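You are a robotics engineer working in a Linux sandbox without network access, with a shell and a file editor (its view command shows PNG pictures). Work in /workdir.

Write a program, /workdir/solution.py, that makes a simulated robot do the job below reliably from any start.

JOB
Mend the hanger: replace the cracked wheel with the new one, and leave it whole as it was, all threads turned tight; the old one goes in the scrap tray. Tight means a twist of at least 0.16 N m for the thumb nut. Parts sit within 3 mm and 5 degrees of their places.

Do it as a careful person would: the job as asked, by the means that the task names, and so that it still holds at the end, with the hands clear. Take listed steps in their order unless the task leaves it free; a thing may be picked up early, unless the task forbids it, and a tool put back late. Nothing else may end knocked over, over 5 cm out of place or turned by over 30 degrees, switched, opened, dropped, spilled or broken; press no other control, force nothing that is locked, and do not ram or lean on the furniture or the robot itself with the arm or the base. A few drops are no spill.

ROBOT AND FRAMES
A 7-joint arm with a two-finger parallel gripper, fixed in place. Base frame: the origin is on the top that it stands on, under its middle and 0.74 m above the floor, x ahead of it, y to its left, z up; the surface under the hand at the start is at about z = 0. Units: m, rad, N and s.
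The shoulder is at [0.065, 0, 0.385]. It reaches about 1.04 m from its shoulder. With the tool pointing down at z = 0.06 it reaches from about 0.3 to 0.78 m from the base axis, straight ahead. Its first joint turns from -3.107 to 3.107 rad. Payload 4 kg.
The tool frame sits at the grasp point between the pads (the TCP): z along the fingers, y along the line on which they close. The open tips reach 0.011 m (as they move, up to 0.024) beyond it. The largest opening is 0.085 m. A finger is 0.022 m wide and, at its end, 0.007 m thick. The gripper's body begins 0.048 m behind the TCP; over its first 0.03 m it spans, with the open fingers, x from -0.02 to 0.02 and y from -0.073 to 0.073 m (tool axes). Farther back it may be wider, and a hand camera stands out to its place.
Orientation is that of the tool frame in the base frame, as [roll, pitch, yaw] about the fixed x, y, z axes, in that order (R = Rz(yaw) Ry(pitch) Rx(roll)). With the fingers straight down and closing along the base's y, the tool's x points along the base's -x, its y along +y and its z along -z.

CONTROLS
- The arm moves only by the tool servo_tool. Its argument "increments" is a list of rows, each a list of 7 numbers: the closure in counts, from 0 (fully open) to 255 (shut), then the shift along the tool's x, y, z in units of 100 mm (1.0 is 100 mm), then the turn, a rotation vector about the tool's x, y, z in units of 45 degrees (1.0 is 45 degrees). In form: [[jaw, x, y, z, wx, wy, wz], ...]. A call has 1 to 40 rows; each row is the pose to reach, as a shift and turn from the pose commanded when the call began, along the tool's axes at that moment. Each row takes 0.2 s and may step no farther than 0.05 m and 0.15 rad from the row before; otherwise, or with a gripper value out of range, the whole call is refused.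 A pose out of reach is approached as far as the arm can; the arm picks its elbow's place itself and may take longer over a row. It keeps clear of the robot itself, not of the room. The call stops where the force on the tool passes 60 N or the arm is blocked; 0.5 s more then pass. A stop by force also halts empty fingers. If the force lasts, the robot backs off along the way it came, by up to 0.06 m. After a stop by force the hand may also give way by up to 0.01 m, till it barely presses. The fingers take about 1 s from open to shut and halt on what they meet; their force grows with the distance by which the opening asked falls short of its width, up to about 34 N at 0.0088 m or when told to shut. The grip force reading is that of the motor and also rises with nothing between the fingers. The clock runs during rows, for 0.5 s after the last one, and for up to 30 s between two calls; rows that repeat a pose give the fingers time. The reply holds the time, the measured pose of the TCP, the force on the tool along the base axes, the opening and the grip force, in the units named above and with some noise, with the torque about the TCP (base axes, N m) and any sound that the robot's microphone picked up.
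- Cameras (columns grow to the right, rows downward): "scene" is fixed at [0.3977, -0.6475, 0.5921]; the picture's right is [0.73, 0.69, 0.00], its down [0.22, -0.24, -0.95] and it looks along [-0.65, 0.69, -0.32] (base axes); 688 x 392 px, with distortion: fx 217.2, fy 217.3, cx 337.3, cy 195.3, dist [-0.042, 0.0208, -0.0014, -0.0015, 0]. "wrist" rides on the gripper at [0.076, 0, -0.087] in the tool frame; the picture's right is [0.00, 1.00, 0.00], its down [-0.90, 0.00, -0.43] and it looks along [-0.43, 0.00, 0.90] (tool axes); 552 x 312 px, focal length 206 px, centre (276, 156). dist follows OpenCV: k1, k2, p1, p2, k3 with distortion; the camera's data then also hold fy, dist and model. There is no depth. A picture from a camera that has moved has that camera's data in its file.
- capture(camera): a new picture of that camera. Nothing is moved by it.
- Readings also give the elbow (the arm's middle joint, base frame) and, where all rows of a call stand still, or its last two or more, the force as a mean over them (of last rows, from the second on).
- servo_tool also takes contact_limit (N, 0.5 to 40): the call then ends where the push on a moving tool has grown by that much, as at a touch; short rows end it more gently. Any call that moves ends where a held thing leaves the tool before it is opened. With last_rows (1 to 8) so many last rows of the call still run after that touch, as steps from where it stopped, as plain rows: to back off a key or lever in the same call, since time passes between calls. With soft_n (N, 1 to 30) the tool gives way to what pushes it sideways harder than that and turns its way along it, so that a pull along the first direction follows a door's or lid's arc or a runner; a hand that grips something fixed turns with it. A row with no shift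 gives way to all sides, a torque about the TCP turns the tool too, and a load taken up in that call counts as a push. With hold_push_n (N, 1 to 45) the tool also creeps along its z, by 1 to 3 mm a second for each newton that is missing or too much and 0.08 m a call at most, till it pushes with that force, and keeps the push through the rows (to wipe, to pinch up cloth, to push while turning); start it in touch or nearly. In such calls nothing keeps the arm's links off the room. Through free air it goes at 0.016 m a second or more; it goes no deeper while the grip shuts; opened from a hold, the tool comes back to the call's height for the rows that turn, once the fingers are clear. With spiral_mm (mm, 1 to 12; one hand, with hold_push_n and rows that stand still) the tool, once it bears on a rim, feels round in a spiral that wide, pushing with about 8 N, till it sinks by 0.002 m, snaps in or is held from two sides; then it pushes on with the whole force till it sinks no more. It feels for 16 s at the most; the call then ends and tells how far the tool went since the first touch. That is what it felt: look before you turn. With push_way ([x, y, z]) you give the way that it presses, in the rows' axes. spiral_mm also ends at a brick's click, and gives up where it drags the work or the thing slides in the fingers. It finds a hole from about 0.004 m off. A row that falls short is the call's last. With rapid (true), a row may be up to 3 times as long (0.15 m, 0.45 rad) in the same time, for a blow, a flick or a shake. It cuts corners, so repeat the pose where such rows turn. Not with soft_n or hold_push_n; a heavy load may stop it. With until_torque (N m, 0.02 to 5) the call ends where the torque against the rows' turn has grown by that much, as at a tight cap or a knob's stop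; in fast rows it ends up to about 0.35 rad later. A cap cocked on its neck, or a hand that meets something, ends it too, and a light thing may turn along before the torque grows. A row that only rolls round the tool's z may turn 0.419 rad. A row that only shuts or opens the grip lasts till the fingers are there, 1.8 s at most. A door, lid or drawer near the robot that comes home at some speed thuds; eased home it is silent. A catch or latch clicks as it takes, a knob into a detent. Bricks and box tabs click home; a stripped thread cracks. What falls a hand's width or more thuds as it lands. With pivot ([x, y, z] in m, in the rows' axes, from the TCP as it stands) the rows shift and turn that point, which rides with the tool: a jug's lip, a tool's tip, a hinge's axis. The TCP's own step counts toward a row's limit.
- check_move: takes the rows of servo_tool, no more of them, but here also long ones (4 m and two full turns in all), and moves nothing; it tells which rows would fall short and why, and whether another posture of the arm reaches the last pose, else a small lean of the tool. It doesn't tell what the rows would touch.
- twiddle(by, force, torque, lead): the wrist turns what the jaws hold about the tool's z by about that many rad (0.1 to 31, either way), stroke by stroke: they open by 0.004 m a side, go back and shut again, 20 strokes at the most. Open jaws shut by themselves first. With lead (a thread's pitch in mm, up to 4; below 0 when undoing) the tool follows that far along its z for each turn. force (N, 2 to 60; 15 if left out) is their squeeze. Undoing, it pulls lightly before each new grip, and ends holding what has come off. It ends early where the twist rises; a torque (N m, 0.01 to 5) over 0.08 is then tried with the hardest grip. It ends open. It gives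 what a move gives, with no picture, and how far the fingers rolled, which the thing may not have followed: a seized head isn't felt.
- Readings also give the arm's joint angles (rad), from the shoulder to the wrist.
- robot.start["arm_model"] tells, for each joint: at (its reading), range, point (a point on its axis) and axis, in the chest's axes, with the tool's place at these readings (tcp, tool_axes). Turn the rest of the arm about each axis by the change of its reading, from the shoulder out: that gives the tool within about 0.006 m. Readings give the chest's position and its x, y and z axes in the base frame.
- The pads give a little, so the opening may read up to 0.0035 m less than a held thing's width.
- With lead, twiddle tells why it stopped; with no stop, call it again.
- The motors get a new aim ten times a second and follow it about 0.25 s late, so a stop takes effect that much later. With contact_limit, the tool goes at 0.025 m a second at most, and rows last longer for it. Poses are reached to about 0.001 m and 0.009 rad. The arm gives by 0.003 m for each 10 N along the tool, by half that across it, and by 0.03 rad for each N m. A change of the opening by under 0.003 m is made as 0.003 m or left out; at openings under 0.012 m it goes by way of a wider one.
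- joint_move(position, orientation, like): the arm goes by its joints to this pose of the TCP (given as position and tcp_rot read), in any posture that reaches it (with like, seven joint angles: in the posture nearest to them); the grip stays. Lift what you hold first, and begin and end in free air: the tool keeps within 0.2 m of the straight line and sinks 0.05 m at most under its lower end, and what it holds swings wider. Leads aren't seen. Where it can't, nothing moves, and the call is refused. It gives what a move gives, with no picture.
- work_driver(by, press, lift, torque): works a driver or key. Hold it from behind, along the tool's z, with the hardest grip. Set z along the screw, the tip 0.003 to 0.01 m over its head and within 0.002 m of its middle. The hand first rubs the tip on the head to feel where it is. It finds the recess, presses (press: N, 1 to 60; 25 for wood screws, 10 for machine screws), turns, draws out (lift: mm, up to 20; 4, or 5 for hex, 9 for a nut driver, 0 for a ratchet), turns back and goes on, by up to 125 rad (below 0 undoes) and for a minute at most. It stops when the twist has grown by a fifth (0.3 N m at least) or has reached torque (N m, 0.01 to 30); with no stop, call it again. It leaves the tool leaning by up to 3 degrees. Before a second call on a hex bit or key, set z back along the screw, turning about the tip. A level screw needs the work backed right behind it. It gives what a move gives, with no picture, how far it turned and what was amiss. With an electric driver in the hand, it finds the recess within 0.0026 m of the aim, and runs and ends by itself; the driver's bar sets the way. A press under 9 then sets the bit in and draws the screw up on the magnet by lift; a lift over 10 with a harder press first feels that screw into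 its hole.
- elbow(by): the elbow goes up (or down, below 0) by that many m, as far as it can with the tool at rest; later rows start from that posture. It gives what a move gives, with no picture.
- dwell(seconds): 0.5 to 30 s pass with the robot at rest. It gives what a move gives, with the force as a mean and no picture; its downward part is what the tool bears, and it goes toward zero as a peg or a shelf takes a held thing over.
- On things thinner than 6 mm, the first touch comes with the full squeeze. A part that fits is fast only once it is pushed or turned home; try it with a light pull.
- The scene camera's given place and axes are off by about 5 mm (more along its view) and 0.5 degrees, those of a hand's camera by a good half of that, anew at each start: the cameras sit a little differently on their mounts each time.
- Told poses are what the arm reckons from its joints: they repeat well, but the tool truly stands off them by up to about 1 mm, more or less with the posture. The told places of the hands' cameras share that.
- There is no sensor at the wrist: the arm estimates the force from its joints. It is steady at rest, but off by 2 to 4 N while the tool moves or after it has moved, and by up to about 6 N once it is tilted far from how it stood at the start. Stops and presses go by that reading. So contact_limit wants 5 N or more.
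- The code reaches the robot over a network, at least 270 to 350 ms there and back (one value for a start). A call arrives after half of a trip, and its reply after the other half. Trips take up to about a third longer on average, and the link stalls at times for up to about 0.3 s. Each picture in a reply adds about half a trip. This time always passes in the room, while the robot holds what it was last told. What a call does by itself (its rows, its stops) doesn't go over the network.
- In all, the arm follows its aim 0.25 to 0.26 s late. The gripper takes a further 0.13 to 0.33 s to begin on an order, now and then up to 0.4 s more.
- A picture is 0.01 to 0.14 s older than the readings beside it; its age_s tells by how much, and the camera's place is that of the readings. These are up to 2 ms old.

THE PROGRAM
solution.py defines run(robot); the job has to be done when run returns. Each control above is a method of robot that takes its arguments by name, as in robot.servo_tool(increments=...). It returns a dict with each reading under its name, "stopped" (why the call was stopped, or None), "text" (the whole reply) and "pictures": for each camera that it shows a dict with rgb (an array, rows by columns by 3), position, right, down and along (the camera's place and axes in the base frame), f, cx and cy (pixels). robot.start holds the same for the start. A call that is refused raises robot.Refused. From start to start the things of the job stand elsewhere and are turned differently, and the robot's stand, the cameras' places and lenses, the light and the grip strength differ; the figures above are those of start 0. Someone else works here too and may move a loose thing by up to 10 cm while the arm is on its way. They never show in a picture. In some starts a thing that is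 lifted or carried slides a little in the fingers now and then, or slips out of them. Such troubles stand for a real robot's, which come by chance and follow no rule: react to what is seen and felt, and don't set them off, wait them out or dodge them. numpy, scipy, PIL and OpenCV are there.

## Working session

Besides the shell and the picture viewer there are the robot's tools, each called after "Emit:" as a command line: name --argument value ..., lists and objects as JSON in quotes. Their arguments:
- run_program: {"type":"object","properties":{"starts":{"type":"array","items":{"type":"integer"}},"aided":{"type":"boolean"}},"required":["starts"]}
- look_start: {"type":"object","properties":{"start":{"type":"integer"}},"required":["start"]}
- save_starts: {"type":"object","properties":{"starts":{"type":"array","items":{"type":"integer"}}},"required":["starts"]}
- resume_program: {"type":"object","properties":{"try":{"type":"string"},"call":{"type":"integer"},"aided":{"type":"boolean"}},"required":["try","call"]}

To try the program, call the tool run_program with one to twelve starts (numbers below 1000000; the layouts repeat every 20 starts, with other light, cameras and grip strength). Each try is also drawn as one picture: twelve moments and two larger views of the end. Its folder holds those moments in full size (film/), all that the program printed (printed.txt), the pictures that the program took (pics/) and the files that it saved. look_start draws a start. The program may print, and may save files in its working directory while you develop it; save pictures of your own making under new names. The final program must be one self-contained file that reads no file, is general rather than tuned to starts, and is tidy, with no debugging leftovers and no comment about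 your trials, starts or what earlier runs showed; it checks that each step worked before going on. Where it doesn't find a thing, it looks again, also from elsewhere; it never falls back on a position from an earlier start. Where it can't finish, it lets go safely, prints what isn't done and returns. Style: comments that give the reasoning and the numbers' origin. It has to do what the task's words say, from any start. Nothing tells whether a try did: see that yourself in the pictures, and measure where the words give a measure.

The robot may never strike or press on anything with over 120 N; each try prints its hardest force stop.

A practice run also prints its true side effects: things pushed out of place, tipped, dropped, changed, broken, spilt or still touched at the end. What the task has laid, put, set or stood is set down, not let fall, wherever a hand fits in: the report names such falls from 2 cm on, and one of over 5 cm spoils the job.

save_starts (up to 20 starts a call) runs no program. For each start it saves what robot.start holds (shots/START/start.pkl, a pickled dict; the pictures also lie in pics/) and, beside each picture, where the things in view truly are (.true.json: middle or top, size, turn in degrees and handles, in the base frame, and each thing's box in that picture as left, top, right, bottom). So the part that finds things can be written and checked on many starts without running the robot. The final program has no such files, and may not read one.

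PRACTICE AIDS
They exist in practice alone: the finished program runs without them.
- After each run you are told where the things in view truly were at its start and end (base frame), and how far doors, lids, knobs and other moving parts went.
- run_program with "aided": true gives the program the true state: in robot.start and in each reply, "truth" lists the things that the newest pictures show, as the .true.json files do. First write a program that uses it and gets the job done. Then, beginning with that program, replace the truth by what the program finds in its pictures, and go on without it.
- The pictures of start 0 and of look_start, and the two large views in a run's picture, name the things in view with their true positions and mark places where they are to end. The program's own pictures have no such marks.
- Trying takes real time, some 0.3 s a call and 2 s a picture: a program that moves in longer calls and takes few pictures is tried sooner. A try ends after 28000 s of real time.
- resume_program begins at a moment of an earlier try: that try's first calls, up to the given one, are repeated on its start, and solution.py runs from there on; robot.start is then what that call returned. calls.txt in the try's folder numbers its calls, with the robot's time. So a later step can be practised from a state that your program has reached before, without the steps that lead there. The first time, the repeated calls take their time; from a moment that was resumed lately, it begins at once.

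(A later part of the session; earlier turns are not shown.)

View /workdir/runs/026_start409/film.png

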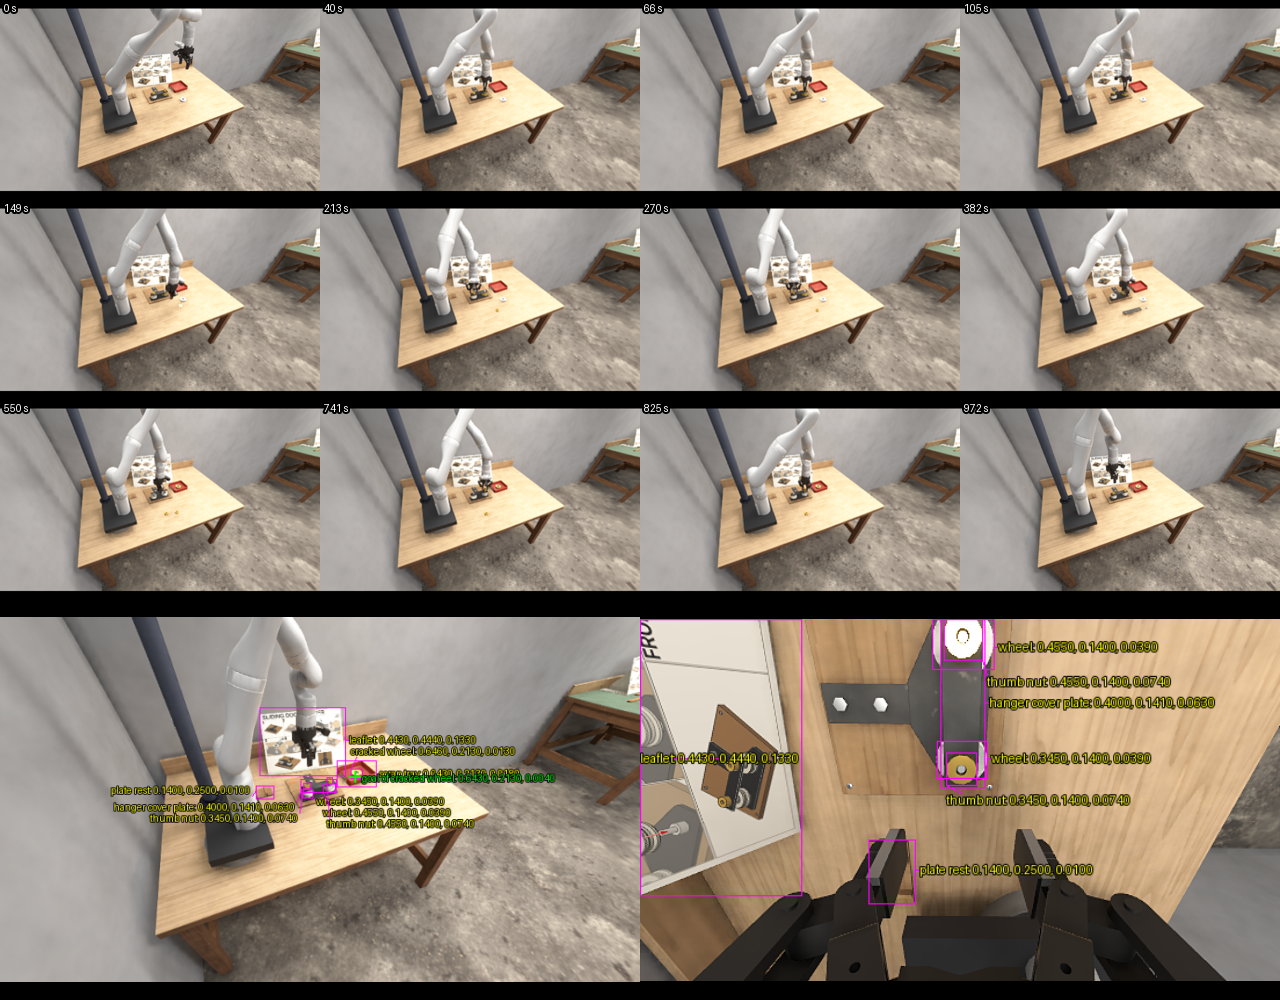

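```bash
cd /workdir && sed -n 1,420p solution.py
```

```text
"""Replaces the cracked wheel of a two-wheel hanger.

Each of the hanger's two studs carries a spacer, a wheel and a second spacer; a cover plate
spans both, and a thumb nut on each stud clamps the stack. The nuts, the plate, one spacer and
the cracked wheel come off, the new wheel goes on, and the rest goes back in reverse order.

Things are found by matching their outlines in pictures of the wrist camera. The last half
millimetre of each fit is left to touch. Lengths are in m, heights are above the bench.
"""
from contextlib import suppress

import cv2
import numpy as np
from scipy.spatial.transform import Rotation

PI = np.pi
UP = np.array([0.0, 0.0, 1.0])


class Mishap(Exception):
    """A step went wrong in a way that another attempt may mend."""


class Unfinished(Exception):
    """The job cannot go on."""


# ------------------------------------------------------------------------------ shapes

def yaw_matrix(yaw):
    return Rotation.from_euler("z", yaw).as_matrix()


def tip_reach(opening):
    """How far the finger tips stand beyond the TCP: they swing on links 57 mm long."""
    return np.sqrt(0.05715 ** 2 - (opening / 2 - 0.0053) ** 2) - 0.0324


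# An outline is a table of edge points: x, y, z, the level normal's x and y, and the depth of
# the wall under the edge where that wall looks like the face (its foot is then what is seen).

def circle(radius, x=0.0, z=0.0, count=36):
    angle = np.arange(count) * 2 * PI / count
    c, s = np.cos(angle), np.sin(angle)
    return np.c_[x + radius * c, radius * s, np.full(count, z), c, s, np.zeros(count)]


def line(a, b, z=0.0, wall=0.0):
    """A straight edge from a to b, with the part on its left."""
    a, b = np.array(a), np.array(b)
    length = np.linalg.norm(b - a)
    count = max(2, int(length / 0.004))
    points = a + np.outer((np.arange(count) + 0.5) / count, b - a)
    normal = np.array([b[1] - a[1], a[0] - b[0]]) / length
    return np.c_[points, np.tile([z, *normal, wall], (count, 1))]


def rectangle(x, y, z=0.0, wall=0.0):
    corners = [(-x, -y), (x, -y), (x, y), (-x, y)]
    return np.vstack([line(corners[i - 1], corners[i], z, wall) for i in range(4)])


# The hanger's frame lies on the bench, midway between the studs, with y along the strap.
STUD_X = 0.055
STUD_TOP = 0.079
PITCH = 0.00125
WHEEL_TOP, SPACER_TOP, PLATE_TOP, NUT_TOP = 0.048, 0.060, 0.065, 0.082
NUT_TOP_LOOSE = 0.091    # a nut that rests on the start of the thread, 7.3 turns up

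# The whole hanger as it appears in a picture, where blur lets bright things grow by 0.5 mm:
# the straight edges of the back plate and strap, the cover plate, and the nuts.
BACK_PLATE = [((-0.08, -0.03), (0.08, -0.03)), ((0.09, -0.022), (0.09, 0.012)),
              ((0.08, 0.0276), (0.024, 0.0594)), ((0.0211, 0.064), (0.0211, 0.152)),
              ((0.018, 0.1552), (-0.018, 0.1552)), ((-0.0211, 0.152), (-0.0211, 0.064)),
              ((-0.024, 0.0594), (-0.08, 0.0276)), ((-0.09, 0.012), (-0.09, -0.022))]
HANGER = np.vstack([*(line(a, b, 0.0164, 0.0033) for a, b in BACK_PLATE),
                    rectangle(0.0797, 0.0177, 0.0646, 0.005),
                    *(circle(0.0149, x, 0.081) for x in (-STUD_X, STUD_X)),
                    *(circle(0.0051, x, 0.081, 12) for x in (-STUD_X, STUD_X))])


class Kind:
    """What a sort of part looks like and how it is held."""

    def __init__(self, outline, colour, face, width, height, depth):
        self.outline = outline                   # the edges of its top face
        self.colour, self.face = colour, face    # what that face shows, and at which radius
        self.width, self.height = width, height  # the width is what the jaws read on it
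        # How far under its top the finger tips reach: 1.5 mm short of what it stands on,
        # except where there is air under it.
        self.depth = depth


NUT = Kind(np.vstack([circle(0.0145), circle(0.005, count=12)]), "brass", 0.010, 0.028, 0.016, 0.0145)
SPACER = Kind(np.vstack([circle(0.011), circle(0.0053, count=16)]), "steel", 0.008, 0.0215, 0.012, 0.0105)
WHEEL_EDGES = np.vstack([circle(0.0272, count=48), circle(0.0105, count=16), circle(0.005, count=8)])
NEW_WHEEL = Kind(WHEEL_EDGES, "steel", 0.019, 0.0545, 0.018, 0.0165)
OLD_WHEEL = Kind(WHEEL_EDGES, "yellow", 0.019, 0.0545, 0.018, 0.018)
PLATE = Kind(np.vstack([rectangle(0.0797, 0.0177, wall=0.005),
                        *(circle(0.0057, x, count=16) for x in (-STUD_X, STUD_X))]),
             "steel", 0.012, 0.0355, 0.005, 0.013)
TRAY = Kind(rectangle(0.065, 0.08), "red", 0.045, 0.13, 0.035, 0.0)
TRAY_FLOOR = 0.004


# ------------------------------------------------------------------------------ seeing

BENCH = np.array([75.0, 7.0, 28.0])    # its lightness, redness and yellowness in neutral light


class View:
    """A wrist picture, with the camera's pose and the pixels that the hand leaves free."""

    def __init__(self, picture, tcp, axes, opening, mount):
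        # Lightness, then redness and yellowness in percent of it, which shade leaves alone.
        self.colours = cv2.cvtColor(picture["rgb"].astype(np.float32) / 255, cv2.COLOR_RGB2Lab)
        self.colours[..., 1:] *= 100 / (self.colours[..., :1] + 16)
        # The bench fills most of each picture, so it serves to take out the colour cast.
        woody = self.colours[(np.abs(self.colours[..., 1:] - BENCH[1:]) < (17, 14)).all(2)]
        bench = np.median(np.vstack([woody, BENCH]), axis=0)
        self.colours[..., 1:] += BENCH[1:] - bench[1:]
        self.glare = (bench[0] + 100) / 2    # halfway from its lightness to white
        self.told_place = np.array(picture["position"])
        self.told_axes = np.array([picture["right"], picture["down"], picture["along"]]).T
        self.focal = picture["f"]
        self.middle = np.array([picture["cx"], picture["cy"]]) - 0.5
        self.set_mount(mount)
        self.free = self.free_pixels(tcp, axes, opening)

    def set_mount(self, mount):
        """mount: the camera's true shift and turn from its told pose, in its own axes."""
        self.place = self.told_place + self.told_axes @ mount[:3]
        self.axes = self.told_axes @ Rotation.from_rotvec(mount[3:]).as_matrix()

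    def project(self, points):
        local = (points - self.place) @ self.axes
        return self.focal * local[..., :2] / np.maximum(local[..., 2:], 0.005) + self.middle

    def free_pixels(self, tcp, axes, opening):
        """Blanks the fingers and their links (as boxes in the tool frame) and the palm."""
        def box(x, ys, zs):
            return [[a, b, c] for a in (-x, x) for b in ys for c in zs]

        free = np.ones(self.colours.shape[:2], np.float32)
        tip, half = tip_reach(opening), opening / 2
        finger = box(0.012, (half, half + 0.009), (tip + 0.002, tip - 0.04))
        finger += box(0.012, [half + 0.016], [tip - 0.035])
        links = box(0.02, (half - 0.004, half + 0.024), [tip - 0.034])
        links += box(0.02, (0.005, 0.075), [-0.075])
        for corners in (finger, links):
            for side in (1, -1):
                pixels = self.project((np.array(corners) * [1, side, 1]) @ axes.T + tcp)
                cv2.fillConvexPoly(free, cv2.convexHull(np.round(pixels).astype(np.int32)), 0)
        free[int(0.92 * len(free)):] = 0
        return free

    def sample(self, pixels):
        """The colours at a 2-D array of pixel places, and which of them are seen."""
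        pixels = pixels.astype(np.float32)
        colours = cv2.remap(self.colours, pixels, None, cv2.INTER_CUBIC, borderMode=cv2.BORDER_REPLICATE)
        return colours, cv2.remap(self.free, pixels, None, cv2.INTER_NEAREST) > 0

    def shows(self, colour, points):
        """At which of a 2-D array of points this colour shows, and which of them are seen.

        Yellowness is 4 on steel and the new wheel, and 28 or more on wood; redness is 50 on the
        tray. Yellowness less redness is 21 to 25 on wood, and 50 on brass and the old wheel. The
        limits lie between. In glare the old wheel pales, and a level brass face turns white.
        """
        colours, seen = self.sample(self.project(points))
        light, red, yellow = np.moveaxis(colours, -1, 0)
        gold, glare = yellow - red, light > self.glare
        shown = {"wood": (yellow > 16) & (gold < 36) & (red < 22),
                 "steel": yellow < 16,
                 "yellow": gold > np.where(glare, 18, 36),
                 "brass": (gold > 36) | glare,
                 "red": red > 28}[colour]
        return shown & seen, seen

    def share(self, colour, centre, radius):
        """How much of the visible part of a level circle shows this colour."""
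        shown, seen = self.shows(colour, circle(radius)[None, :, :3] + centre[:3])
        return shown.sum() / max(seen.sum(), 6)


def level_grid(centre, z, cells, cell):
    """Points of a level map around centre: columns go along x, rows along y."""
    steps = np.arange(-cells, cells + 1) * cell
    x, y = np.meshgrid(centre[0] + steps, centre[1] + steps)
    return np.dstack([x, y, np.full_like(x, z)])


def edge_directions(view, grid):
    """Maps of cos and sin of twice the colour gradient's angle, and of what is seen."""
    colours, seen = view.sample(view.project(grid))
    colours[..., 0] = 70 * np.log(np.maximum(colours[..., 0], 0) + 16)    # edges in shade count too
    gx = cv2.Sobel(colours, cv2.CV_32F, 1, 0, scale=0.125)
    gy = cv2.Sobel(colours, cv2.CV_32F, 0, 1, scale=0.125)
    xx, yy, xy = (gx * gx).sum(2), (gy * gy).sum(2), (gx * gy).sum(2)
    weight = seen / (xx + yy + 3.0 ** 2)    # wood grain and noise stay under 3 units a cell
    return np.float32([(xx - yy) * weight, 2 * xy * weight, seen])


def match(views, outline, centre, half, heights, yaws):
    """Poses (x, y, z, yaw) within half of centre where the outline lies on edges, best first.

    Each comes with a score: about 0.8 for a thing in plain view, under 0.4 for most clutter.
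    """
    cell = np.linalg.norm(views[0].place - [centre[0], centre[1], np.mean(heights)]) / views[0].focal
    rim = int(np.hypot(outline[:, 0], outline[:, 1]).max() / cell) + 2
    cells = int(half / cell)
    levels = [outline[outline[:, 2] == level] for level in np.unique(outline[:, 2])]

    def scores(maps, yaw):
        sums = np.zeros((3, *best.shape))
        for edges, images in zip(levels, maps):
            col, row = np.round(yaw_matrix(yaw)[:2, :2] @ edges[:, :2].T / cell).astype(int) + rim
            angle = 2 * (np.arctan2(edges[:, 4], edges[:, 3]) + yaw)
            for total, image, values in zip(sums, images, (np.cos(angle), np.sin(angle), 1)):
                kernel = np.zeros((2 * rim + 1, 2 * rim + 1), np.float32)
                np.add.at(kernel, (row, col), values / len(outline))
                total += cv2.matchTemplate(image, kernel, cv2.TM_CCORR)
        return (sums[0] + sums[1]) / np.maximum(sums[2], 0.6)    # up to 40 % may be hidden

    best = np.full((2 * cells + 1, 2 * cells + 1), -1.0)
    best_pose = np.zeros((*best.shape, 2))
    for z in heights:
        grids = [level_grid(centre, z + edges[0, 2], cells + rim, cell) for edges in levels]
        all_maps = [[edge_directions(view, grid) for grid in grids] for view in views]
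        for yaw in yaws:
            score = np.min([scores(maps, yaw) for maps in all_maps], axis=0)    # all must agree
            better = score > best
            best[better], best_pose[better] = score[better], (z, yaw)
    poses = np.dstack([level_grid(centre, 0, cells, cell)[..., :2], best_pose])
    # A thing also scores a little at wrong heights, up to 15 mm beside its true place.
    peaks = best == cv2.dilate(best, np.ones([2 * int(0.018 / cell) + 1] * 2))
    return sorted(zip(best[peaks], poses[peaks]), key=lambda peak: -peak[0])


def lumps(views, kind, centre, half):
    """Places where all views show a lone patch of this colour and size, in whatever posture.

    The score is the patch's cover at its core less twice that around it: 0.35 to 0.6 for a part.
    """
    cell, found = 0.002, []
    core, around = 0.43 * kind.height / cell, kind.width / cell
    for z in np.arange(0.008, kind.width + 0.02, 0.003):
        grid = level_grid(centre, z, int(half / cell), cell)
        patch, seen = np.swapaxes([view.shows(kind.colour, grid) for view in views], 0, 1)
        score = (cv2.GaussianBlur(np.float32(patch.all(0)), None, core)
                 - 2 * cv2.GaussianBlur(np.float32((patch | ~seen).any(0)), None, around))
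        peaks = (score == cv2.dilate(score, np.ones((9, 9)))) & (score > 0.3)
        found += zip(score[peaks], grid[peaks])
    return [place for _, place in sorted(found, key=lambda peak: -peak[0])]


def place_outline(view, outline, pose):
    """The outline's points and normals in the base frame, as this view sees them."""
    turn = yaw_matrix(pose[3])
    points = outline[:, :3] @ turn.T + pose[:3]
    normals = outline[:, 3:5] @ turn[:, :2].T
    facing = ((view.place - points) * normals).sum(1) > 0
    return points - np.outer(facing * outline[:, 5], UP), normals


def nearest_edges(view, outline, pose, reach):
    """For each outline point: the strongest edge within reach pixels, the way across, a weight."""
    points, normals = place_outline(view, outline, pose)
    pixels = view.project(points)
    along = view.project(points + 0.001 * np.cross(UP, normals)) - pixels
    along /= np.linalg.norm(along, axis=1, keepdims=True) + 1e-9
    across = along[:, ::-1] * [1, -1]
    steps = np.arange(-reach - 1, reach + 1.1, 0.5)
    probes = pixels[:, None] + steps[:, None] * across[:, None]
    (left, left_seen), (right, right_seen) = (view.sample(probes + s * along[:, None]) for s in (-0.7, 0.7))
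    colours = (left + right) / 2
    slope = np.linalg.norm(colours[:, 2:] - colours[:, :-2], axis=2)
    peak = 1 + np.argmax(slope[:, 1:-1] * np.exp(-0.5 * (steps[2:-2] / reach) ** 2), axis=1)
    before, top, after = (slope[np.arange(len(slope)), peak + k] for k in (-1, 0, 1))
    shift = np.clip(0.5 * (after - before) / np.maximum(2 * top - before - after, 1e-3), -1, 1)
    valid = (left_seen & right_seen).all(1) & (top >= 0.95 * np.maximum(before, after))
    found = pixels + (steps[peak + 1] + 0.5 * shift)[:, None] * across
    return found, across, valid * np.clip((top - 2) / 6, 0, 1)


def fit(views, outline, start, spread, reaches=(2, 1.5, 1.5)):
    """Fits the outline's pose to the edges, to a fraction of a pixel (robust least squares).

    start is the pose, followed by the camera's mount if that is to be fitted too, and spread
    says how far each of these numbers may be off. Returns the fitted numbers and the share of
    the outline that lies on an edge.
    """
    def misses(numbers):
        out = []
        for view, (found, across, _) in zip(views, edges):
            if len(numbers) > 4:
                view.set_mount(numbers[4:])
            out.append(((view.project(place_outline(view, outline, numbers)[0]) - found) * across).sum(1))
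        return np.concatenate(out)

    state, units, spread = np.array(start, float), np.eye(len(start)), np.maximum(spread, 1e-7)
    for reach in reaches:
        edges = [nearest_edges(view, outline, state, reach) for view in views]
        trust = np.concatenate([edge[2] for edge in edges])
        slopes = np.array([misses(state + 1e-7 * u) - misses(state - 1e-7 * u) for u in units]).T
        slopes *= spread / 2e-7
        for _ in range(4):
            miss = misses(state)
            weight = trust / (1 + (miss / (0.3 * reach)) ** 2) ** 2
            state -= spread * np.linalg.solve(slopes.T @ (slopes * weight[:, None]) + units,
                                              slopes.T @ (weight * miss) + (state - start) / spread)
        miss = misses(state)
    return state, np.mean((np.abs(miss) < 0.7) & (trust > 0.2))


def crack_depth(view, stud):
    """How much darker than their surroundings the thin lines on a wheel's face are."""
    ring = circle(1.0, count=180)[:, :3]
    centre = np.array([*stud[:2], WHEEL_TOP])
    colours, seen = view.sample(view.project(np.array([centre + r * ring for r in (0.017, 0.020, 0.023)])))
    light = np.tile(colours[..., 0] + 16, 3)
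    dips = (1 - light / cv2.morphologyEx(light, cv2.MORPH_CLOSE, np.ones((1, 9))))[:, 180:360]
    away = (centre - view.place) * [1, 1, 0]
    behind_stud = ring @ away > 0.7 * np.linalg.norm(away)
    return np.median(np.max(dips * seen * ~behind_stud, axis=1))


# ------------------------------------------------------------------------------ the arm

CARRY = 0.125    # TCP height at which the finger tips and a held part clear the nuts by 18 mm
SHUT = 0.0
TIGHT = 0.16     # N m: the least twist that the job asks of a nut
STROKE = 4.6     # the wrist rolls 3.05 rad either way; this keeps 0.75 rad from its stops


def down(yaw, lean=0.0):
    """Fingers down, the camera on the side that yaw points to, the fingers leaning that way."""
    return Rotation.from_euler("ZY", [yaw, -lean]).as_matrix() @ np.diag([1.0, -1.0, -1.0])


def azimuth(place):
    """The way from the arm's first joint to a place: at this yaw the wrist is in mid-range."""
    return np.arctan2(place[1], place[0] - 0.06)


def lean_for(place):
    """Upright, the hand works from 0.24 to 0.68 m out; leaning adds the 0.31 m from wrist to TCP."""
    radius = np.hypot(place[0] - 0.06, place[1])
    return np.arcsin(np.clip((radius - np.clip(radius, 0.24, 0.68)) / 0.31, -0.5, 0.8))


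class Hand:
    """Moves the tool to poses in the base frame.

    Rows count from the commanded pose, which the robot doesn't tell, so it is kept here as the
    aim. Joint friction leaves the measured pose about 0.5 mm off it.
    """

    def __init__(self, robot):
        self.robot, self.mount = robot, np.zeros(6)
        self.gap = 0.085     # the opening that is asked for
        self.held = None     # the part being carried
        self.span = 0.0      # the opening with which it was taken
        self.read(robot.start)
        self.lose_aim()

    def read(self, reply):
        self.tcp = np.array(reply["position"])
        self.axes = Rotation.from_euler("xyz", reply["tcp_rot"]).as_matrix()
        self.opening, self.twist = reply["grip_width"], reply["wrist_torque"][2]
        self.stopped = reply.get("stopped")

    def lose_aim(self):
        self.aim, self.aim_axes, self.readings = self.tcp, self.axes, 0

    def check_aim(self):
        """In free air the measured pose tells the aim: keeps a running mean of that."""
        error = self.tcp - self.aim
        self.readings = 1 if np.linalg.norm(error) > 0.002 else min(self.readings + 1, 5)
        turn = Rotation.from_matrix(self.aim_axes.T @ self.axes).as_rotvec()
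        self.aim = self.aim + error / self.readings
        self.aim_axes = self.aim_axes @ Rotation.from_rotvec(turn / self.readings).as_matrix()

    def look(self):
        picture = self.robot.capture(camera="wrist")["pictures"]["wrist"]
        return View(picture, self.tcp, self.axes, self.opening, self.mount)

    def servo(self, places, turns=None, **options):
        """One call through these places, with turns as rotation vectors in the tool's axes."""
        turns = np.zeros((len(places), 3)) if turns is None else turns
        jaw = np.full(len(places), round((0.085 - self.gap) * 3000))
        rows = np.c_[jaw, (np.array(places) - self.aim) @ self.aim_axes * 10, turns * 4 / PI]
        self.read(self.robot.servo_tool(increments=rows.tolist(), **options))
        self.aim = np.array(places[-1])
        self.aim_axes = self.aim_axes @ Rotation.from_rotvec(turns[-1]).as_matrix()
        if self.stopped or "hold_push_n" in options:
            self.lose_aim()
        part = self.held
        if part and (self.opening < self.span - 0.004 or "left the tool" in str(self.stopped)):
            self.held = None
            part.pose, part.askew = np.array([*self.tcp, part.pose[3]]), 0
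            raise Mishap(f"the {part.name} slipped out of the fingers")

    def move(self, place, axes=None, **options):
        """Along a straight line, in rows just under the longest allowed."""
        turn = np.zeros(3) if axes is None else Rotation.from_matrix(self.aim_axes.T @ axes).as_rotvec()
        shift = place - self.aim
        count = int(max(np.linalg.norm(shift) / 0.04, np.linalg.norm(turn) / 0.14)) + 1
        parts = np.append(np.arange(1, count + 1) / count, 1)[:, None]
        self.servo(self.aim + parts * shift, parts * turn, **options)

    def grip(self, gap):
        self.gap = gap
        self.servo([self.aim])

    def take(self, part):
        self.held, self.span = part, self.opening

    def release(self, gap):
        self.held = None
```

```bash
cd /workdir && sed -n 420,760p solution.py
```

```text
        self.held = None
        self.grip(gap)

    def rise(self):
        """Straight up to the carrying height; a part that jams on a stud is not forced."""
        if self.aim[2] < CARRY - 0.005:
            self.move(np.array([*self.aim[:2], CARRY]), **({"contact_limit": 25} if self.held else {}))
            if self.stopped:
                self.release(min(self.opening + 0.015, 0.085))
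                raise Mishap("the hand was held back on its way up")
            self.check_aim()

    def travel(self, place, axes):
        """Goes to above place, at the carrying height or higher."""
        self.rise()
        self.move(np.array([*place[:2], max(place[2], CARRY)]), axes)
        if self.stopped:
            raise Mishap(f"the arm stopped on its way: {self.stopped}")
        self.check_aim()

    def swing(self, place, axes):
        """Goes there by the joints, into a posture with the elbow up and the wrist unwound."""
        self.move(np.array([*self.aim[:2], max(self.aim[2], 0.37)]))    # over the leaflet
        try:
            self.read(self.robot.joint_move(position=list(place), like=[0.3, 0.3, 0, 1.4, 0, 1.3, 1.3],
                                            orientation=Rotation.from_matrix(axes).as_euler("xyz").tolist()))
            self.lose_aim()
        except self.robot.Refused:
            self.travel(place, axes)

    def lower(self, z, slow=0.0, force=10):
        """Straight down to z or to a touch. A stop acts 0.25 s late, so the last stretch
        (slow) is taken at 10 mm a second, which adds no more than 8 N."""
        x, y, top = self.aim
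        axes, bend = self.aim_axes, min(z + slow, top)
        heights = [*np.arange(top, bend, -0.005)[1:], *np.arange(bend, z, -0.002), z]
        self.servo([[x, y, height] for height in heights], contact_limit=force)
        self.aim, self.aim_axes = np.array([x, y, self.aim[2]]), axes    # a stop keeps to the line

    def feel(self, millimetres):
        """Presses down lightly and circles until the held part drops over the stud."""
        self.servo([self.aim] * 4, hold_push_n=8, spiral_mm=millimetres)

    def roll(self, angle, gap, end=None, rate=0.41, **options):
        """Sets the grip, then rolls clockwise (seen from above) while going to end."""
        self.gap = gap
        shift = np.zeros(3) if end is None else end - self.aim
        parts = np.append(np.linspace(0, 1, int(abs(angle) / rate) + 2), 1)[:, None]
        self.servo(self.aim + parts * shift, parts * angle * UP, **options)

    def unwind(self):
        """Rises and rolls back to the middle of the wrist's range."""
        self.rise()
        self.roll(self.wound(), self.gap)

    def wound(self):
        """How far the wrist is wound anticlockwise from its middle."""
        yaw = np.arctan2(self.aim_axes[1, 0], self.aim_axes[0, 0])
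        return (yaw - azimuth(self.aim) + PI) % (2 * PI) - PI

    def is_anchored(self):
        """Pulls by 5 mm, about 16 N: what a thread holds doesn't follow."""
        home, before = self.aim, self.tcp[2]
        self.move(home + 0.005 * UP)
        if self.tcp[2] - before > 0.002:
            return False
        self.servo([home])
        return True


# ------------------------------------------------------------------------------ the job

class Part:
    """A loose thing. pose: x, y, z of the middle of its top face, and its yaw, as last known."""

    def __init__(self, name, kind, pose, mounted=False):
        self.name, self.kind, self.pose = name, kind, np.array(pose, float)
        self.mounted = mounted    # it sits on a stud, so it can't have been moved
        self.lost = False         # it has to be searched for
        self.askew = 0            # how often in a row it was found not to lie flat
        self.offset = None        # while it is held: its place in the tool frame,
        self.lean = 0.0           # and the hand's lean at which it is level
        # Opened by this much the fingers clear it by 7.5 mm or more a side.
        self.gap = kind.width + (0.015 if kind.width < 0.03 else 0.02)


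class Job:
    def __init__(self, robot):
        self.hand = Hand(robot)
        self.hanger = self.studs = self.yard = self.tray = None
        self.parts, self.nuts = [], []
        self.steps = ["find the hanger, the new wheel and the tray", "take off the nuts",
                      "take off the cover plate", "take off the spacer",
                      "put the cracked wheel in the tray", "fit the new wheel", "fit the spacer",
                      "fit the cover plate", "screw on and tighten the nuts"]

    def add(self, name, kind, place, top, mounted=True):
        self.parts.append(Part(name, kind, [*place[:2], top, self.hanger[3]], mounted))
        return self.parts[-1]

    def on_hanger(self, x, y):
        return self.hanger[:3] * [1, 1, 0] + yaw_matrix(self.hanger[3]) @ [x, y, 0]

    # -------------------------------------------------------------------------- finding

    def spot(self, part, views, centre, half, heights=None, least=0.5):
        """Looks for the part within half of centre; if it is there, updates its pose."""
        kind = part.kind
        heights = [part.pose[2]] if heights is None else heights
        yaws = [part.pose[3]]
        if kind is TRAY or (kind is PLATE and half > 0.05):
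            yaws = np.radians(np.arange(-90, 90, 4))
        elif kind is PLATE:
            yaws = part.pose[3] + np.radians(np.arange(-6, 7, 2))
        for score, pose in match(views, kind.outline, centre, half, heights, yaws):
            if score < least:
                break
            # Another part of the same look (a wheel's hub resembles a spacer) is not this one.
            taken = any(other is not part and np.linalg.norm((other.pose - pose)[:3] / [2, 2, 1]) < 0.007
                        for other in self.parts)
            if not taken and max(view.share(kind.colour, pose, kind.face) for view in views) > 0.6:
                spread = [min(half, 0.003)] * 2 + [0.004 * (len(heights) > 1), 0.05 * (len(yaws) > 1)]
                part.pose = fit(views, kind.outline, pose, spread)[0]
                return True
        return False

    def spot_lump(self, part, views, centre, half):
        """The same for a part that is tilted or on edge; its place is then good to 3 mm."""
        known = [(other.kind.outline, other.pose) for other in self.parts if other not in (part, self.tray)]
        edges = np.vstack([outline[:, :2] @ yaw_matrix(pose[3])[:2, :2].T + pose[:2]
                           for outline, pose in [(HANGER, self.hanger), *known]])
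        for place in lumps(views, part.kind, centre, half):
            if np.linalg.norm(edges - place[:2], axis=1).min() > part.kind.width / 2:
                # Its upper side is what shows, so the fingers are sent 12 mm deeper.
                part.pose[:3] = place + (part.kind.height / 2 - 0.012) * UP
                return True
        return False

    def easy_axes(self, place, lean=0.0):
        """The tool's axes for work at place: with that lean, or more if the reach calls for it."""
        lean = max(lean, lean_for(place), key=abs)
        return down(azimuth(place), lean) if lean else down(self.hanger[3])

    def look_at(self, place, distance, back=0.0, axes=None):
        """A picture from that far along the tool; back keeps a held part out of the way."""
        axes = self.easy_axes(place) if axes is None else axes
        self.hand.travel(place[:3] - axes @ [back, 0, distance], axes)
        return self.hand.look()

    def search(self, part):
        """Looks round the place where the part was last known, in widening steps.

        It may lie on the hanger or hang on a stud, so each look is a pair that tells height.
        """
        if not self.hand.held:
            self.hand.grip(0.085)
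        kind = part.kind
        heights = kind.height + np.arange(0, 0.001 if kind is TRAY else 0.085, 0.005)
        steps = ((0, 0), (0, -1), (1, 0), (-1, 0), (1, -1), (-1, -1), (0, 1), (1, 1), (2, 0), (0, -2), (0, 0))
        for count, (x, y) in enumerate(steps):
            centre = part.pose[:3] * [1, 1, 0] + [0.14 * x, 0.14 * y, 0]
            # The hand stays clear of the robot's stand and of the leaflet behind the hanger.
            stand = np.array([max(centre[0], 0.3), min(centre[1], self.hanger[1] + 0.06), 0])
            views = [self.look_at(stand + [0, side, 0], 0.19) for side in (-0.04, 0.04)]
            for other in self.parts:
                if kind is SPACER and other.kind in (NEW_WHEEL, OLD_WHEEL) and not other.mounted:
                    self.spot(other, views, centre, 0.15)    # lest its hub be taken for the spacer
            found = (self.spot(part, views, centre, 0.13, heights, least=0.65)
                     or kind not in (PLATE, TRAY) and self.spot_lump(part, views, centre, 0.13)
                     or self.spot(part, views, centre, 0.13, heights))
            stud = min(self.studs, key=lambda s: np.linalg.norm(s[:2] - part.pose[:2]))
            # A stud hides much of a spacer, so there a weak match has to do, and the fingers
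            # will tell. If they have just missed it there, that guess comes last.
            if (not found and kind is SPACER and np.linalg.norm(stud[:2] - centre[:2]) < 0.02
                    and (count or not part.mounted)):
                found = self.spot(part, views, stud, 0.002, np.arange(SPACER_TOP, 0.085, 0.003), 0.3)
            if found:
                part.lost = False
                seat = self.hanger if kind is PLATE else stud
                part.mounted = np.linalg.norm(seat[:2] - part.pose[:2]) < 0.004
                if part.pose[2] < kind.height + 0.005:
                    part.pose[2] = kind.height
                return
        raise Unfinished(f"the {part.name} is nowhere to be seen")

    def find_tray(self, lean=0.0):
        """Looks at the tray anew, since it may have been moved."""
        tray = self.tray
        for _ in range(4):
            before = tray.pose
            view = self.look_at(before, 0.16, 0.05, self.easy_axes(before, lean))
            if not self.spot(tray, [view], before, 0.13):
                self.search(tray)
            elif np.linalg.norm(tray.pose[:2] - before[:2]) < 0.03:
                return    # it was in full view

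    def in_tray(self, part):
        """Whether the part's middle lies 10 mm or more inside the tray's rim."""
        local = (part.pose[:3] - self.tray.pose[:3]) @ yaw_matrix(self.tray.pose[3])
        return np.all(np.abs(local[:2]) < (0.055, 0.07))

    def height_map(self, view, grid):
        """How high things stand: what isn't plainly bare wood counts as high as the tray."""
        bare = cv2.medianBlur(np.uint8(view.shows("wood", grid)[0]), 3)
        height = np.where(bare, 0, TRAY.height)
        x, y, _ = np.moveaxis((grid - self.hanger[:3]) @ yaw_matrix(self.hanger[3]), -1, 0)
        height[(np.abs(x) < 0.112) & (np.abs(y - 0.05) < 0.102)] = 0.018    # board and back plate
        height[np.hypot(np.abs(x) - STUD_X, y) < 0.029] = NUT_TOP
        return height

    def free_place(self, view, wish, half_x, half_y):
        """The middle of the bare patch of bench, of this size, that lies nearest to wish."""
        cell = 0.004
        grid = level_grid(wish, 0, 60, cell)
        patch = np.ones((2 * int(half_y / cell) + 1, 2 * int(half_x / cell) + 1))
        free = cv2.dilate(self.height_map(view, grid), patch) == 0
        # It has to be in upright reach, and so far in front that the gripper clears the studs.
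        radius = np.hypot(grid[..., 0] - 0.06, grid[..., 1])
        ahead = (self.hanger[:3] - grid) @ yaw_matrix(self.hanger[3])[:, 1]
        places = grid[free & (radius > 0.28 + half_x) & (radius < 0.68 - half_x) & (ahead > 0.12)]
        if not len(places):
            raise Mishap("no bare place on the bench is in view")
        return places[np.argmin(np.linalg.norm(places - wish, axis=1))]

    def survey(self):
        """Finds the hanger, the tray and the new wheel, and the camera's error of mount."""
        hand = self.hand
        for x, y in ((0.5, 0.15), (0.55, 0.0), (0.45, 0.28), (0.5, -0.2)):
            hand.swing([x, y, 0.44], down(PI / 2, 0.3))
            overview = hand.look()
            yaws = np.radians(np.arange(-30, 31, 3))
            score, pose = match([overview], HANGER, [x, y], 0.3, [0.0], yaws)[0]
            if score > 0.45:
                self.hanger = pose
                break
        else:
            raise Unfinished("the hanger is nowhere to be seen")

        # Seen from three sides, a shift of the camera can be told from a shift of the hanger.
        views = []
        for x, y, z, yaw in ((0, 0.02, 0.16, PI / 2), (0, 0.02, 0.16, 0), (0, 0.03, 0.16, -PI / 2),
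                             (STUD_X, 0, 0.13, 0), (-STUD_X, 0, 0.13, 0)):
            hand.travel(self.on_hanger(x, y) + z * UP, down(pose[3] + yaw))
            views.append(hand.look())
        spread = [0.01, 0.01, 0.001, 0.05] + [0.003] * 3 + [0.006] * 3
        numbers, share = fit(views, HANGER, [*pose, *hand.mount], spread, (10, 8, 6, 4, 3, 2, 1.5, 1.5))
        if share < 0.45:
            raise Unfinished("the hanger doesn't look as it should")
        self.hanger, hand.mount = numbers[:4], numbers[4:]
        self.studs = [self.on_hanger(x, 0) for x in (STUD_X, -STUD_X)]

        overview.set_mount(hand.mount)
        beside = self.on_hanger(0.22, 0)
        self.tray = self.add("tray", TRAY, beside, TRAY.height, mounted=False)
        wheel = self.add("new wheel", NEW_WHEEL, beside, NEW_WHEEL.height, mounted=False)
        for part in (self.tray, wheel):
            if not self.spot(part, [overview], beside, 0.3, least=0.6):
                self.search(part)
        # The parts that come off wait in front of the hanger, within 0.26 by 0.12 m.
        self.yard = self.free_place(overview, self.on_hanger(0, -0.14), 0.13, 0.06)
        return wheel

    def cracked_stud(self):
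        """The stud whose wheel shows dark lines on its face, and the other one."""
        self.hand.grip(0.085)
        for back in (0.03, 0.06, 0.0):
            view = self.look_at(self.on_hanger(0, 0), 0.13, back)
            depths = [crack_depth(view, stud) for stud in self.studs]
            if max(depths) > 0.1 and max(depths) > 2 * min(depths):
                return self.studs[np.argmax(depths)], self.studs[np.argmin(depths)]
        raise Unfinished("it can't be seen which wheel is cracked")

    # -------------------------------------------------------------------------- taking

    @staticmethod
    def grip_place(part, axes):
        """The TCP that has the part's axis between the pads and the tips at their depth."""
        kind = part.kind
        lean = np.arccos(min(-axes[2, 2], 1))
        middle = min(kind.height / 2, kind.depth)
        # Leaning, it is a corner of the 22 mm wide finger that reaches lowest.
        beyond = (kind.depth - middle - 0.011 * np.sin(lean)) / np.cos(lean)
        return part.pose[:3] - middle * UP - axes[:, 2] * (tip_reach(kind.width) - beyond)

    def roomiest_axes(self, part, view, lean):
        """Turns the grip on a round part so that the open hand stays clear of its neighbours."""
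        cells, cell = 60, 0.002
        height = self.height_map(view, level_grid(part.pose, 0, cells, cell))
        tip, half = tip_reach(part.kind.width), part.gap / 2
        hull = [(0.014, half, tip), (0.014, half + 0.011, tip), (0.02, half + 0.026, tip - 0.034),
                (0.025, 0.075, -0.048)]    # the finger tip, its knuckle and the gripper's body
        probes = np.array([(a * x, b * y, z) for x, y, z in hull for a in (-1, 0, 1) for b in (-1, 1)])

        def cost(turn):
            axes = down(ahead + turn, lean)
            points = self.grip_place(part, axes) + probes @ axes.T
            steps = np.round((points - part.pose[:3]) / cell).astype(int)[:, :2].T
            col, row = np.clip(steps + cells, 0, 2 * cells)
            return np.maximum(height[row, col] - points[:, 2], 0).sum() + 0.005 * abs(turn)

        ahead = azimuth(part.pose) if lean else self.hanger[3]
        widest = 0.8 if lean else 1.6    # a lean gains reach only while it points outward
        return down(ahead + min(np.arange(-widest, widest + 0.1, 0.2), key=cost), lean)

    def reach_round(self, part, searched, bound_for):
        """Brings the open fingers down on both sides of the part."""
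        hand, kind = self.hand, part.kind
        hand.grip(part.gap)
        part.lean = max(lean_for(part.pose), lean_for(bound_for.pose) if bound_for else 0, key=abs)
        axes = self.easy_axes(part.pose, part.lean)
        if kind is PLATE:
            axes, part.lean = down(part.pose[3]), 0
        hand.travel(self.grip_place(part, axes), axes)
        if not part.mounted:
            view = hand.look()
            if not self.spot(part, [view], part.pose, 0.02, least=0.6) and not searched:
                raise Mishap(f"the {part.name} isn't where it was")
            if kind is PLATE or part.askew:    # set down askew, it has room, and the way matters
                axes, part.lean = down(part.pose[3]), 0
            else:
                axes = self.roomiest_axes(part, view, part.lean)
            hand.travel(self.grip_place(part, axes), axes)
        elif kind is NUT:
            hand.roll(hand.wound() + STROKE / 2, part.gap)
            axes = down(azimuth(part.pose) - STROKE / 2)
            hand.travel(self.grip_place(part, axes), axes)

        depth = self.grip_place(part, axes)[2]
        hand.lower(depth, slow=0.004)
        if hand.stopped:
            # The tips are on the ground, and they reach out farther as they shut.
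            clear = hand.tcp[2] + tip_reach(kind.width) - tip_reach(part.gap) + 0.0008
            if clear > depth + kind.depth - 0.0025:
                if searched and not part.mounted:
                    self.drag(part)
                raise Mishap(f"something keeps the fingers from the {part.name}")
            hand.move(np.array([*hand.aim[:2], clear]))

    def pick(self, part, searched, bound_for):
        """Takes the part up. If it is bound for a far place, with the lean that it needs there."""
        hand, kind = self.hand, part.kind
```

```bash
cd /workdir && sed -n 760,1044p solution.py
```

```text
        hand, kind = self.hand, part.kind
        self.reach_round(part, searched, bound_for)
        hand.grip(SHUT)
        # A loose part that lies on edge may be caught by its faces, a tilted one by its diagonal.
        least, most = kind.width if part.mounted else kind.height, np.hypot(kind.width, kind.height)
        if not least - 0.003 < hand.opening < most + 0.002:
            raise Mishap(f"the fingers missed the {part.name}")
        # Between the fingers a part scores 0.67 or more; tilted or upside down, under 0.5.
        square = part.mounted or self.spot(part, [hand.look()], part.pose, 0.02, least=0.55)
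        part.askew = 0 if square else part.askew + 1
        part.offset = (part.pose[:3] - hand.tcp) @ hand.axes * [1, 0, 1]    # the jaws centre it
        threaded, part.mounted = part.mounted and kind is NUT, False
        if threaded:
            self.unscrew(part)
        hand.take(part)
        hand.rise()
        if threaded:
            hand.unwind()
        if not square:
            raise Mishap(f"the {part.name} didn't lie flat")

    def drag(self, part):
        """Slides a hemmed-in part 40 mm toward the open, with the shut tips on its top."""
        hand = self.hand
        way = (self.tray.pose[:3] - part.pose[:3]) * [1, 1, 0]    # inside the tray, to its middle
        if not self.in_tray(part):    # elsewhere along the hanger, and away from its studs
            turn = yaw_matrix(self.hanger[3])
            behind = (part.pose[:3] - self.hanger[:3]) @ turn[:, 1] > 0
            way = turn @ [0.035, 0.01 if behind else -0.022, 0]
        hand.rise()
        hand.grip(SHUT)
        touch = part.pose[:3] - hand.aim_axes[:, 2] * tip_reach(0)
        hand.travel(touch, hand.aim_axes)
        hand.lower(touch[2] - 0.003, slow=0.012, force=6)
        if hand.tcp[2] < touch[2] + 0.012:    # a higher touch is on something else
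            # Sliding takes about 5 N; the tool gives way to anything firmer.
            hand.servo(hand.aim + np.linspace(0, 1, 11)[:, None] * way, hold_push_n=12, soft_n=12)
        hand.rise()

    def unscrew(self, nut):
        """Turns the nut off stroke by stroke, rising with the thread, until it follows a pull."""
        hand = self.hand
        for _ in range(16):    # ten strokes make its 7.3 turns
            hand.roll(-STROKE, SHUT, hand.aim + PITCH * STROKE / (2 * PI) * UP)
            if abs(hand.opening - NUT.width) > 0.003:
                raise Mishap("the fingers lost the nut")
            if not hand.is_anchored():
                return
            hand.roll(STROKE, nut.gap)
        raise Unfinished("a nut doesn't come off")

    # -------------------------------------------------------------------------- putting

    def set_down(self, part, place, axes):
        """Lowers the held part until its foot touches at place, and lets go."""
        hand = self.hand
        top = place + part.kind.height * UP
        target = top - axes @ part.offset
        hand.travel(target, axes)
        hand.lower(target[2] - 0.004, slow=0.016)
        # It may have slid down in the fingers by some mm; a higher touch is on something else.
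        if hand.tcp[2] > target[2] + 0.012 and not part.askew:
            raise Mishap(f"something is in the way under the {part.name}")
        hand.release(part.gap)
        part.pose = np.array([*top, np.arctan2(axes[1, 0], axes[0, 0])])
        hand.rise()

    def park(self, part, wish=None):
        """Sets the held part on a bare place of the bench."""
        wish = self.yard + [0.1, 0, 0] if wish is None else wish
        axes = self.easy_axes(wish, part.lean)
        view = self.look_at(wish, 0.2 if part.kind is PLATE else CARRY, 0.04, axes)
        half_y = part.gap / 2 + 0.018    # room for the open fingers
        half_x = 0.1 if part.kind is PLATE else half_y if part.askew else half_y - 0.01
        self.set_down(part, self.free_place(view, wish, half_x, half_y), axes)

    def tumble(self, part):
        """Sets the held part down with the hand leaning by 70 degrees, as far as the bench lets it.

        That is past its tipping point: a part on edge falls flat, and a nut that is upside down
        comes to stand on edge, to go on over the same way next time.
        """
        hand, lean = self.hand, np.radians(70)
        wish = self.yard + [0.15, -0.05, 0]
        place = self.free_place(self.look_at(wish, 0.17, 0.04), wish, 0.06, 0.07)
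        yaw = azimuth(place) + 1.2    # the hand lies over the bench's front, clear of the hanger
        place = place + yaw_matrix(yaw) @ [0.02, 0, 0]
        hand.travel(place, down(yaw))
        hand.travel(place, down(yaw, lean))
        corner = 0.011 * np.sin(lean) + tip_reach(hand.opening) * np.cos(lean)    # of the finger tips
        hand.lower(corner + 0.002, slow=0.016)
        hand.release(part.gap)
        part.pose = np.array([*place[:2], part.kind.height, yaw])
        hand.travel(place, down(yaw))

    def put_aside(self, part):
        """Frees the hand for a fresh grip; a part that was askew twice is turned over."""
        by_faces = self.hand.span < part.kind.width - 0.005
        if part.kind is PLATE:
            self.park_plate(part)
        elif part.askew > 1 and not by_faces:
            self.tumble(part)
        else:
            self.park(part)
            part.pose[3] -= by_faces * PI / 2    # so that the next grip is across its rim
        part.lost = part.askew > 0

    def park_plate(self, plate):
        """Lays the plate across the two parked nuts, where the fingers can reach round it."""
        view = self.look_at(self.yard + [0, 0.1, 0], 0.15)    # from aside, past the plate
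        if all(self.spot(nut, [view], nut.pose, 0.02) for nut in self.nuts):
            a, b = sorted((nut.pose[:3] for nut in self.nuts), key=lambda place: place[0])
            if 0.07 < np.linalg.norm(b - a) < 0.13:
                self.set_down(plate, (a + b) / 2, down(np.arctan2(b[1] - a[1], b[0] - a[0])))
                return
        self.park(plate)

    def scrap(self, wheel):
        """Sets the held wheel in the middle of the tray, and sees that it lies there."""
        self.find_tray(wheel.lean)
        floor = np.array([*self.tray.pose[:2], TRAY_FLOOR])
        self.set_down(wheel, floor, self.easy_axes(floor, wheel.lean))
        view = self.look_at(floor, 0.15, 0.04)
        if not (self.spot(wheel, [view], floor, 0.05) and view.share("red", wheel.pose, 0.04) > 0.8):
            raise Mishap("the cracked wheel isn't in the tray")

    def slide_on(self, part, seat, top, axes):
        """Lowers the held part over a stud until its top is at that height. Says if it got there.

        The stud's tip has about 1 mm of play in the hole and its shoulder 0.5 mm, so the part
        may catch at either, and is then felt on.
        """
        hand = self.hand
        target = seat + top * UP - axes @ part.offset
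        hand.travel(target, axes)
        hand.lower(target[2] - 0.003, slow=STUD_TOP + part.kind.height - top + 0.008, force=8)
        for millimetres in (3, 3, 3, 6):
            if hand.tcp[2] < target[2] + 0.002:
                break
            hand.feel(millimetres)
        return hand.tcp[2] < target[2] + 0.002

    def mount(self, part, seat, top):
        if not self.slide_on(part, seat, top, down(self.hanger[3])):
            raise Mishap(f"the {part.name} doesn't go all the way down")
        self.hand.release(part.gap)
        part.pose, part.mounted = np.array([*seat[:2], top, self.hanger[3]]), True
        self.hand.rise()

    def screw_on(self, nut, stud):
        """Starts the held nut on its thread, runs it down and tightens it."""
        hand = self.hand
        hand.travel(stud, down(self.hanger[3]))
        hand.roll(hand.wound() - STROKE / 2, SHUT)
        self.slide_on(nut, stud, NUT_TOP_LOOSE, down(azimuth(stud) + STROKE / 2))
        hand.roll(STROKE, SHUT, hold_push_n=5)
        if not hand.is_anchored():
            hand.unwind()
            raise Mishap("the nut didn't catch the thread")
        hand.held, nut.mounted = None, True
        nut.pose = np.array([*stud[:2], NUT_TOP, 0])
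        lowest = self.grip_place(nut, down(0))[2]
        for stroke in range(1, 18):
            place = np.array([*stud[:2], max(hand.tcp[2], lowest + 0.001)])
            hand.roll(hand.wound() - STROKE / 2, nut.gap, place)
            # The seat is a hard stop, six turns (eight strokes) after the thread takes, and is met
            # slowly. The twist that the arm reckons wavers, so only a rise of 0.4 N m ends a stroke.
            hand.roll(STROKE, SHUT, place - PITCH * STROKE / (2 * PI) * UP,
                      rate=0.41 if stroke < 7 else 0.125, until_torque=0.4)
            if (hand.stopped or stroke > 8) and self.tighten(nut):
                break
        else:
            raise Unfinished("a nut doesn't get tight")
        hand.unwind()
        # A nut that jammed on its way would feel tight too, but stand higher.
        view = self.look_at(nut.pose, 0.05)
        seen = self.spot(nut, [view], stud, 0, NUT_TOP + np.arange(-0.002, 0.012, 0.001), least=0.4)
        if not seen or nut.pose[2] > NUT_TOP + 0.003:
            raise Mishap("the nut isn't down on the plate")

    def tighten(self, nut):
        """Turns on in small steps until the nut bears hard on the plate. Says if it does.

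        The twist reading can drift by 0.5 N m as the wrist rolls, so the proof is in the fingers.
        A nut that still turns lets them settle on its flats; one that stands pries them open with
        its ten corners, by up to 2 mm. That takes up to 0.9 N m, which the thread bears.
        """
        hand = self.hand
        hand.roll(hand.wound() - 0.6, nut.gap, np.array([*nut.pose[:2], hand.aim[2]]))
        hand.grip(SHUT)
        narrowest, pried = hand.opening, False
        for _ in range(20):    # 1.2 rad: nearly two corners
            hand.roll(0.06, SHUT)
            narrowest = min(narrowest, hand.opening)
            pried = hand.opening > narrowest + 0.0006    # the opening reads in steps of 0.4 mm
            if pried:
                break
        loaded = hand.twist
        hand.grip(nut.gap)
        twist = loaded - hand.twist    # letting go on the spot shows the drift
        tight = pried and twist > 2 * TIGHT
        if tight:
            print(f"a nut bore a twist of {twist:.2f} N m")
        return tight

    # -------------------------------------------------------------------------- the whole

    def transfer(self, part, put, *where, bound_for=None):
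        """Picks the part and puts it; after a mishap finds it again, or takes a fresh grip."""
        hand = self.hand
        for _ in range(20):
            try:
                if hand.held:
                    self.put_aside(part)
                searched = part.lost
                if searched:
                    self.search(part)
                if searched and put == self.scrap:
                    self.find_tray()
                    if self.in_tray(part):
                        return    # it has come to lie where it belongs
                self.pick(part, searched, bound_for)
                if put in (self.mount, self.screw_on) and abs(part.lean) > 0.02:
                    continue    # it goes on a stud only from an upright grip
                put(part, *where)
                return
            except Mishap as mishap:
                print(f"{mishap}; trying again")
                if not hand.held:
                    part.lost = True
                    hand.grip(max(hand.gap, part.gap))
                    hand.unwind()
        raise Unfinished(f"the {part.name} can't be handled")

    def done(self):
        print("done:", self.steps.pop(0))

    def mend(self):
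        new_wheel = self.survey()
        self.done()
        self.nuts = [self.add("nut", NUT, stud, NUT_TOP) for stud in self.studs]
        for nut, x in zip(self.nuts, (0.01, -0.09)):
            self.transfer(nut, self.park, self.yard + [x, 0, 0])
        self.done()
        plate = self.add("cover plate", PLATE, self.hanger, PLATE_TOP)
        self.transfer(plate, self.park_plate)
        self.done()
        stud, sound_stud = self.cracked_stud()
        self.add("sound wheel", NEW_WHEEL, sound_stud, WHEEL_TOP)
        self.add("other spacer", SPACER, sound_stud, SPACER_TOP)
        old_wheel = self.add("cracked wheel", OLD_WHEEL, stud, WHEEL_TOP)
        spacer = self.add("spacer", SPACER, stud, SPACER_TOP)
        self.transfer(spacer, self.park)
        self.done()
        self.transfer(old_wheel, self.scrap, bound_for=self.tray)
        self.done()
        for part, seat, top in ((new_wheel, stud, WHEEL_TOP), (spacer, stud, SPACER_TOP),
                                (plate, self.on_hanger(0, 0), PLATE_TOP)):
            self.transfer(part, self.mount, seat, top)
            self.done()
        for nut, stud in zip(self.nuts, self.studs):
            self.transfer(nut, self.screw_on, stud)
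        self.done()

    def withdraw(self):
        """Sets down whatever is still held, and takes the open hand up and away."""
        hand = self.hand
        if hand.held:
            with suppress(Mishap):
                self.park(hand.held)
        if hand.held:    # no bare place: down to the first touch, so that it doesn't fall
            with suppress(Mishap):
                hand.travel(hand.aim * [1, 1, 0], hand.aim_axes)
                hand.lower(0.02, slow=0.016)
        hand.release(min(hand.opening + 0.015, 0.085))
        hand.move(np.array([*hand.aim[:2], max(hand.aim[2], 0.22)]))


def run(robot):
    job = Job(robot)
    try:
        job.mend()
    except (Mishap, Unfinished, robot.Refused) as trouble:
        print(f"Stopped: {trouble}. Not done: {'; '.join(job.steps)}.")
    job.withdraw()
```

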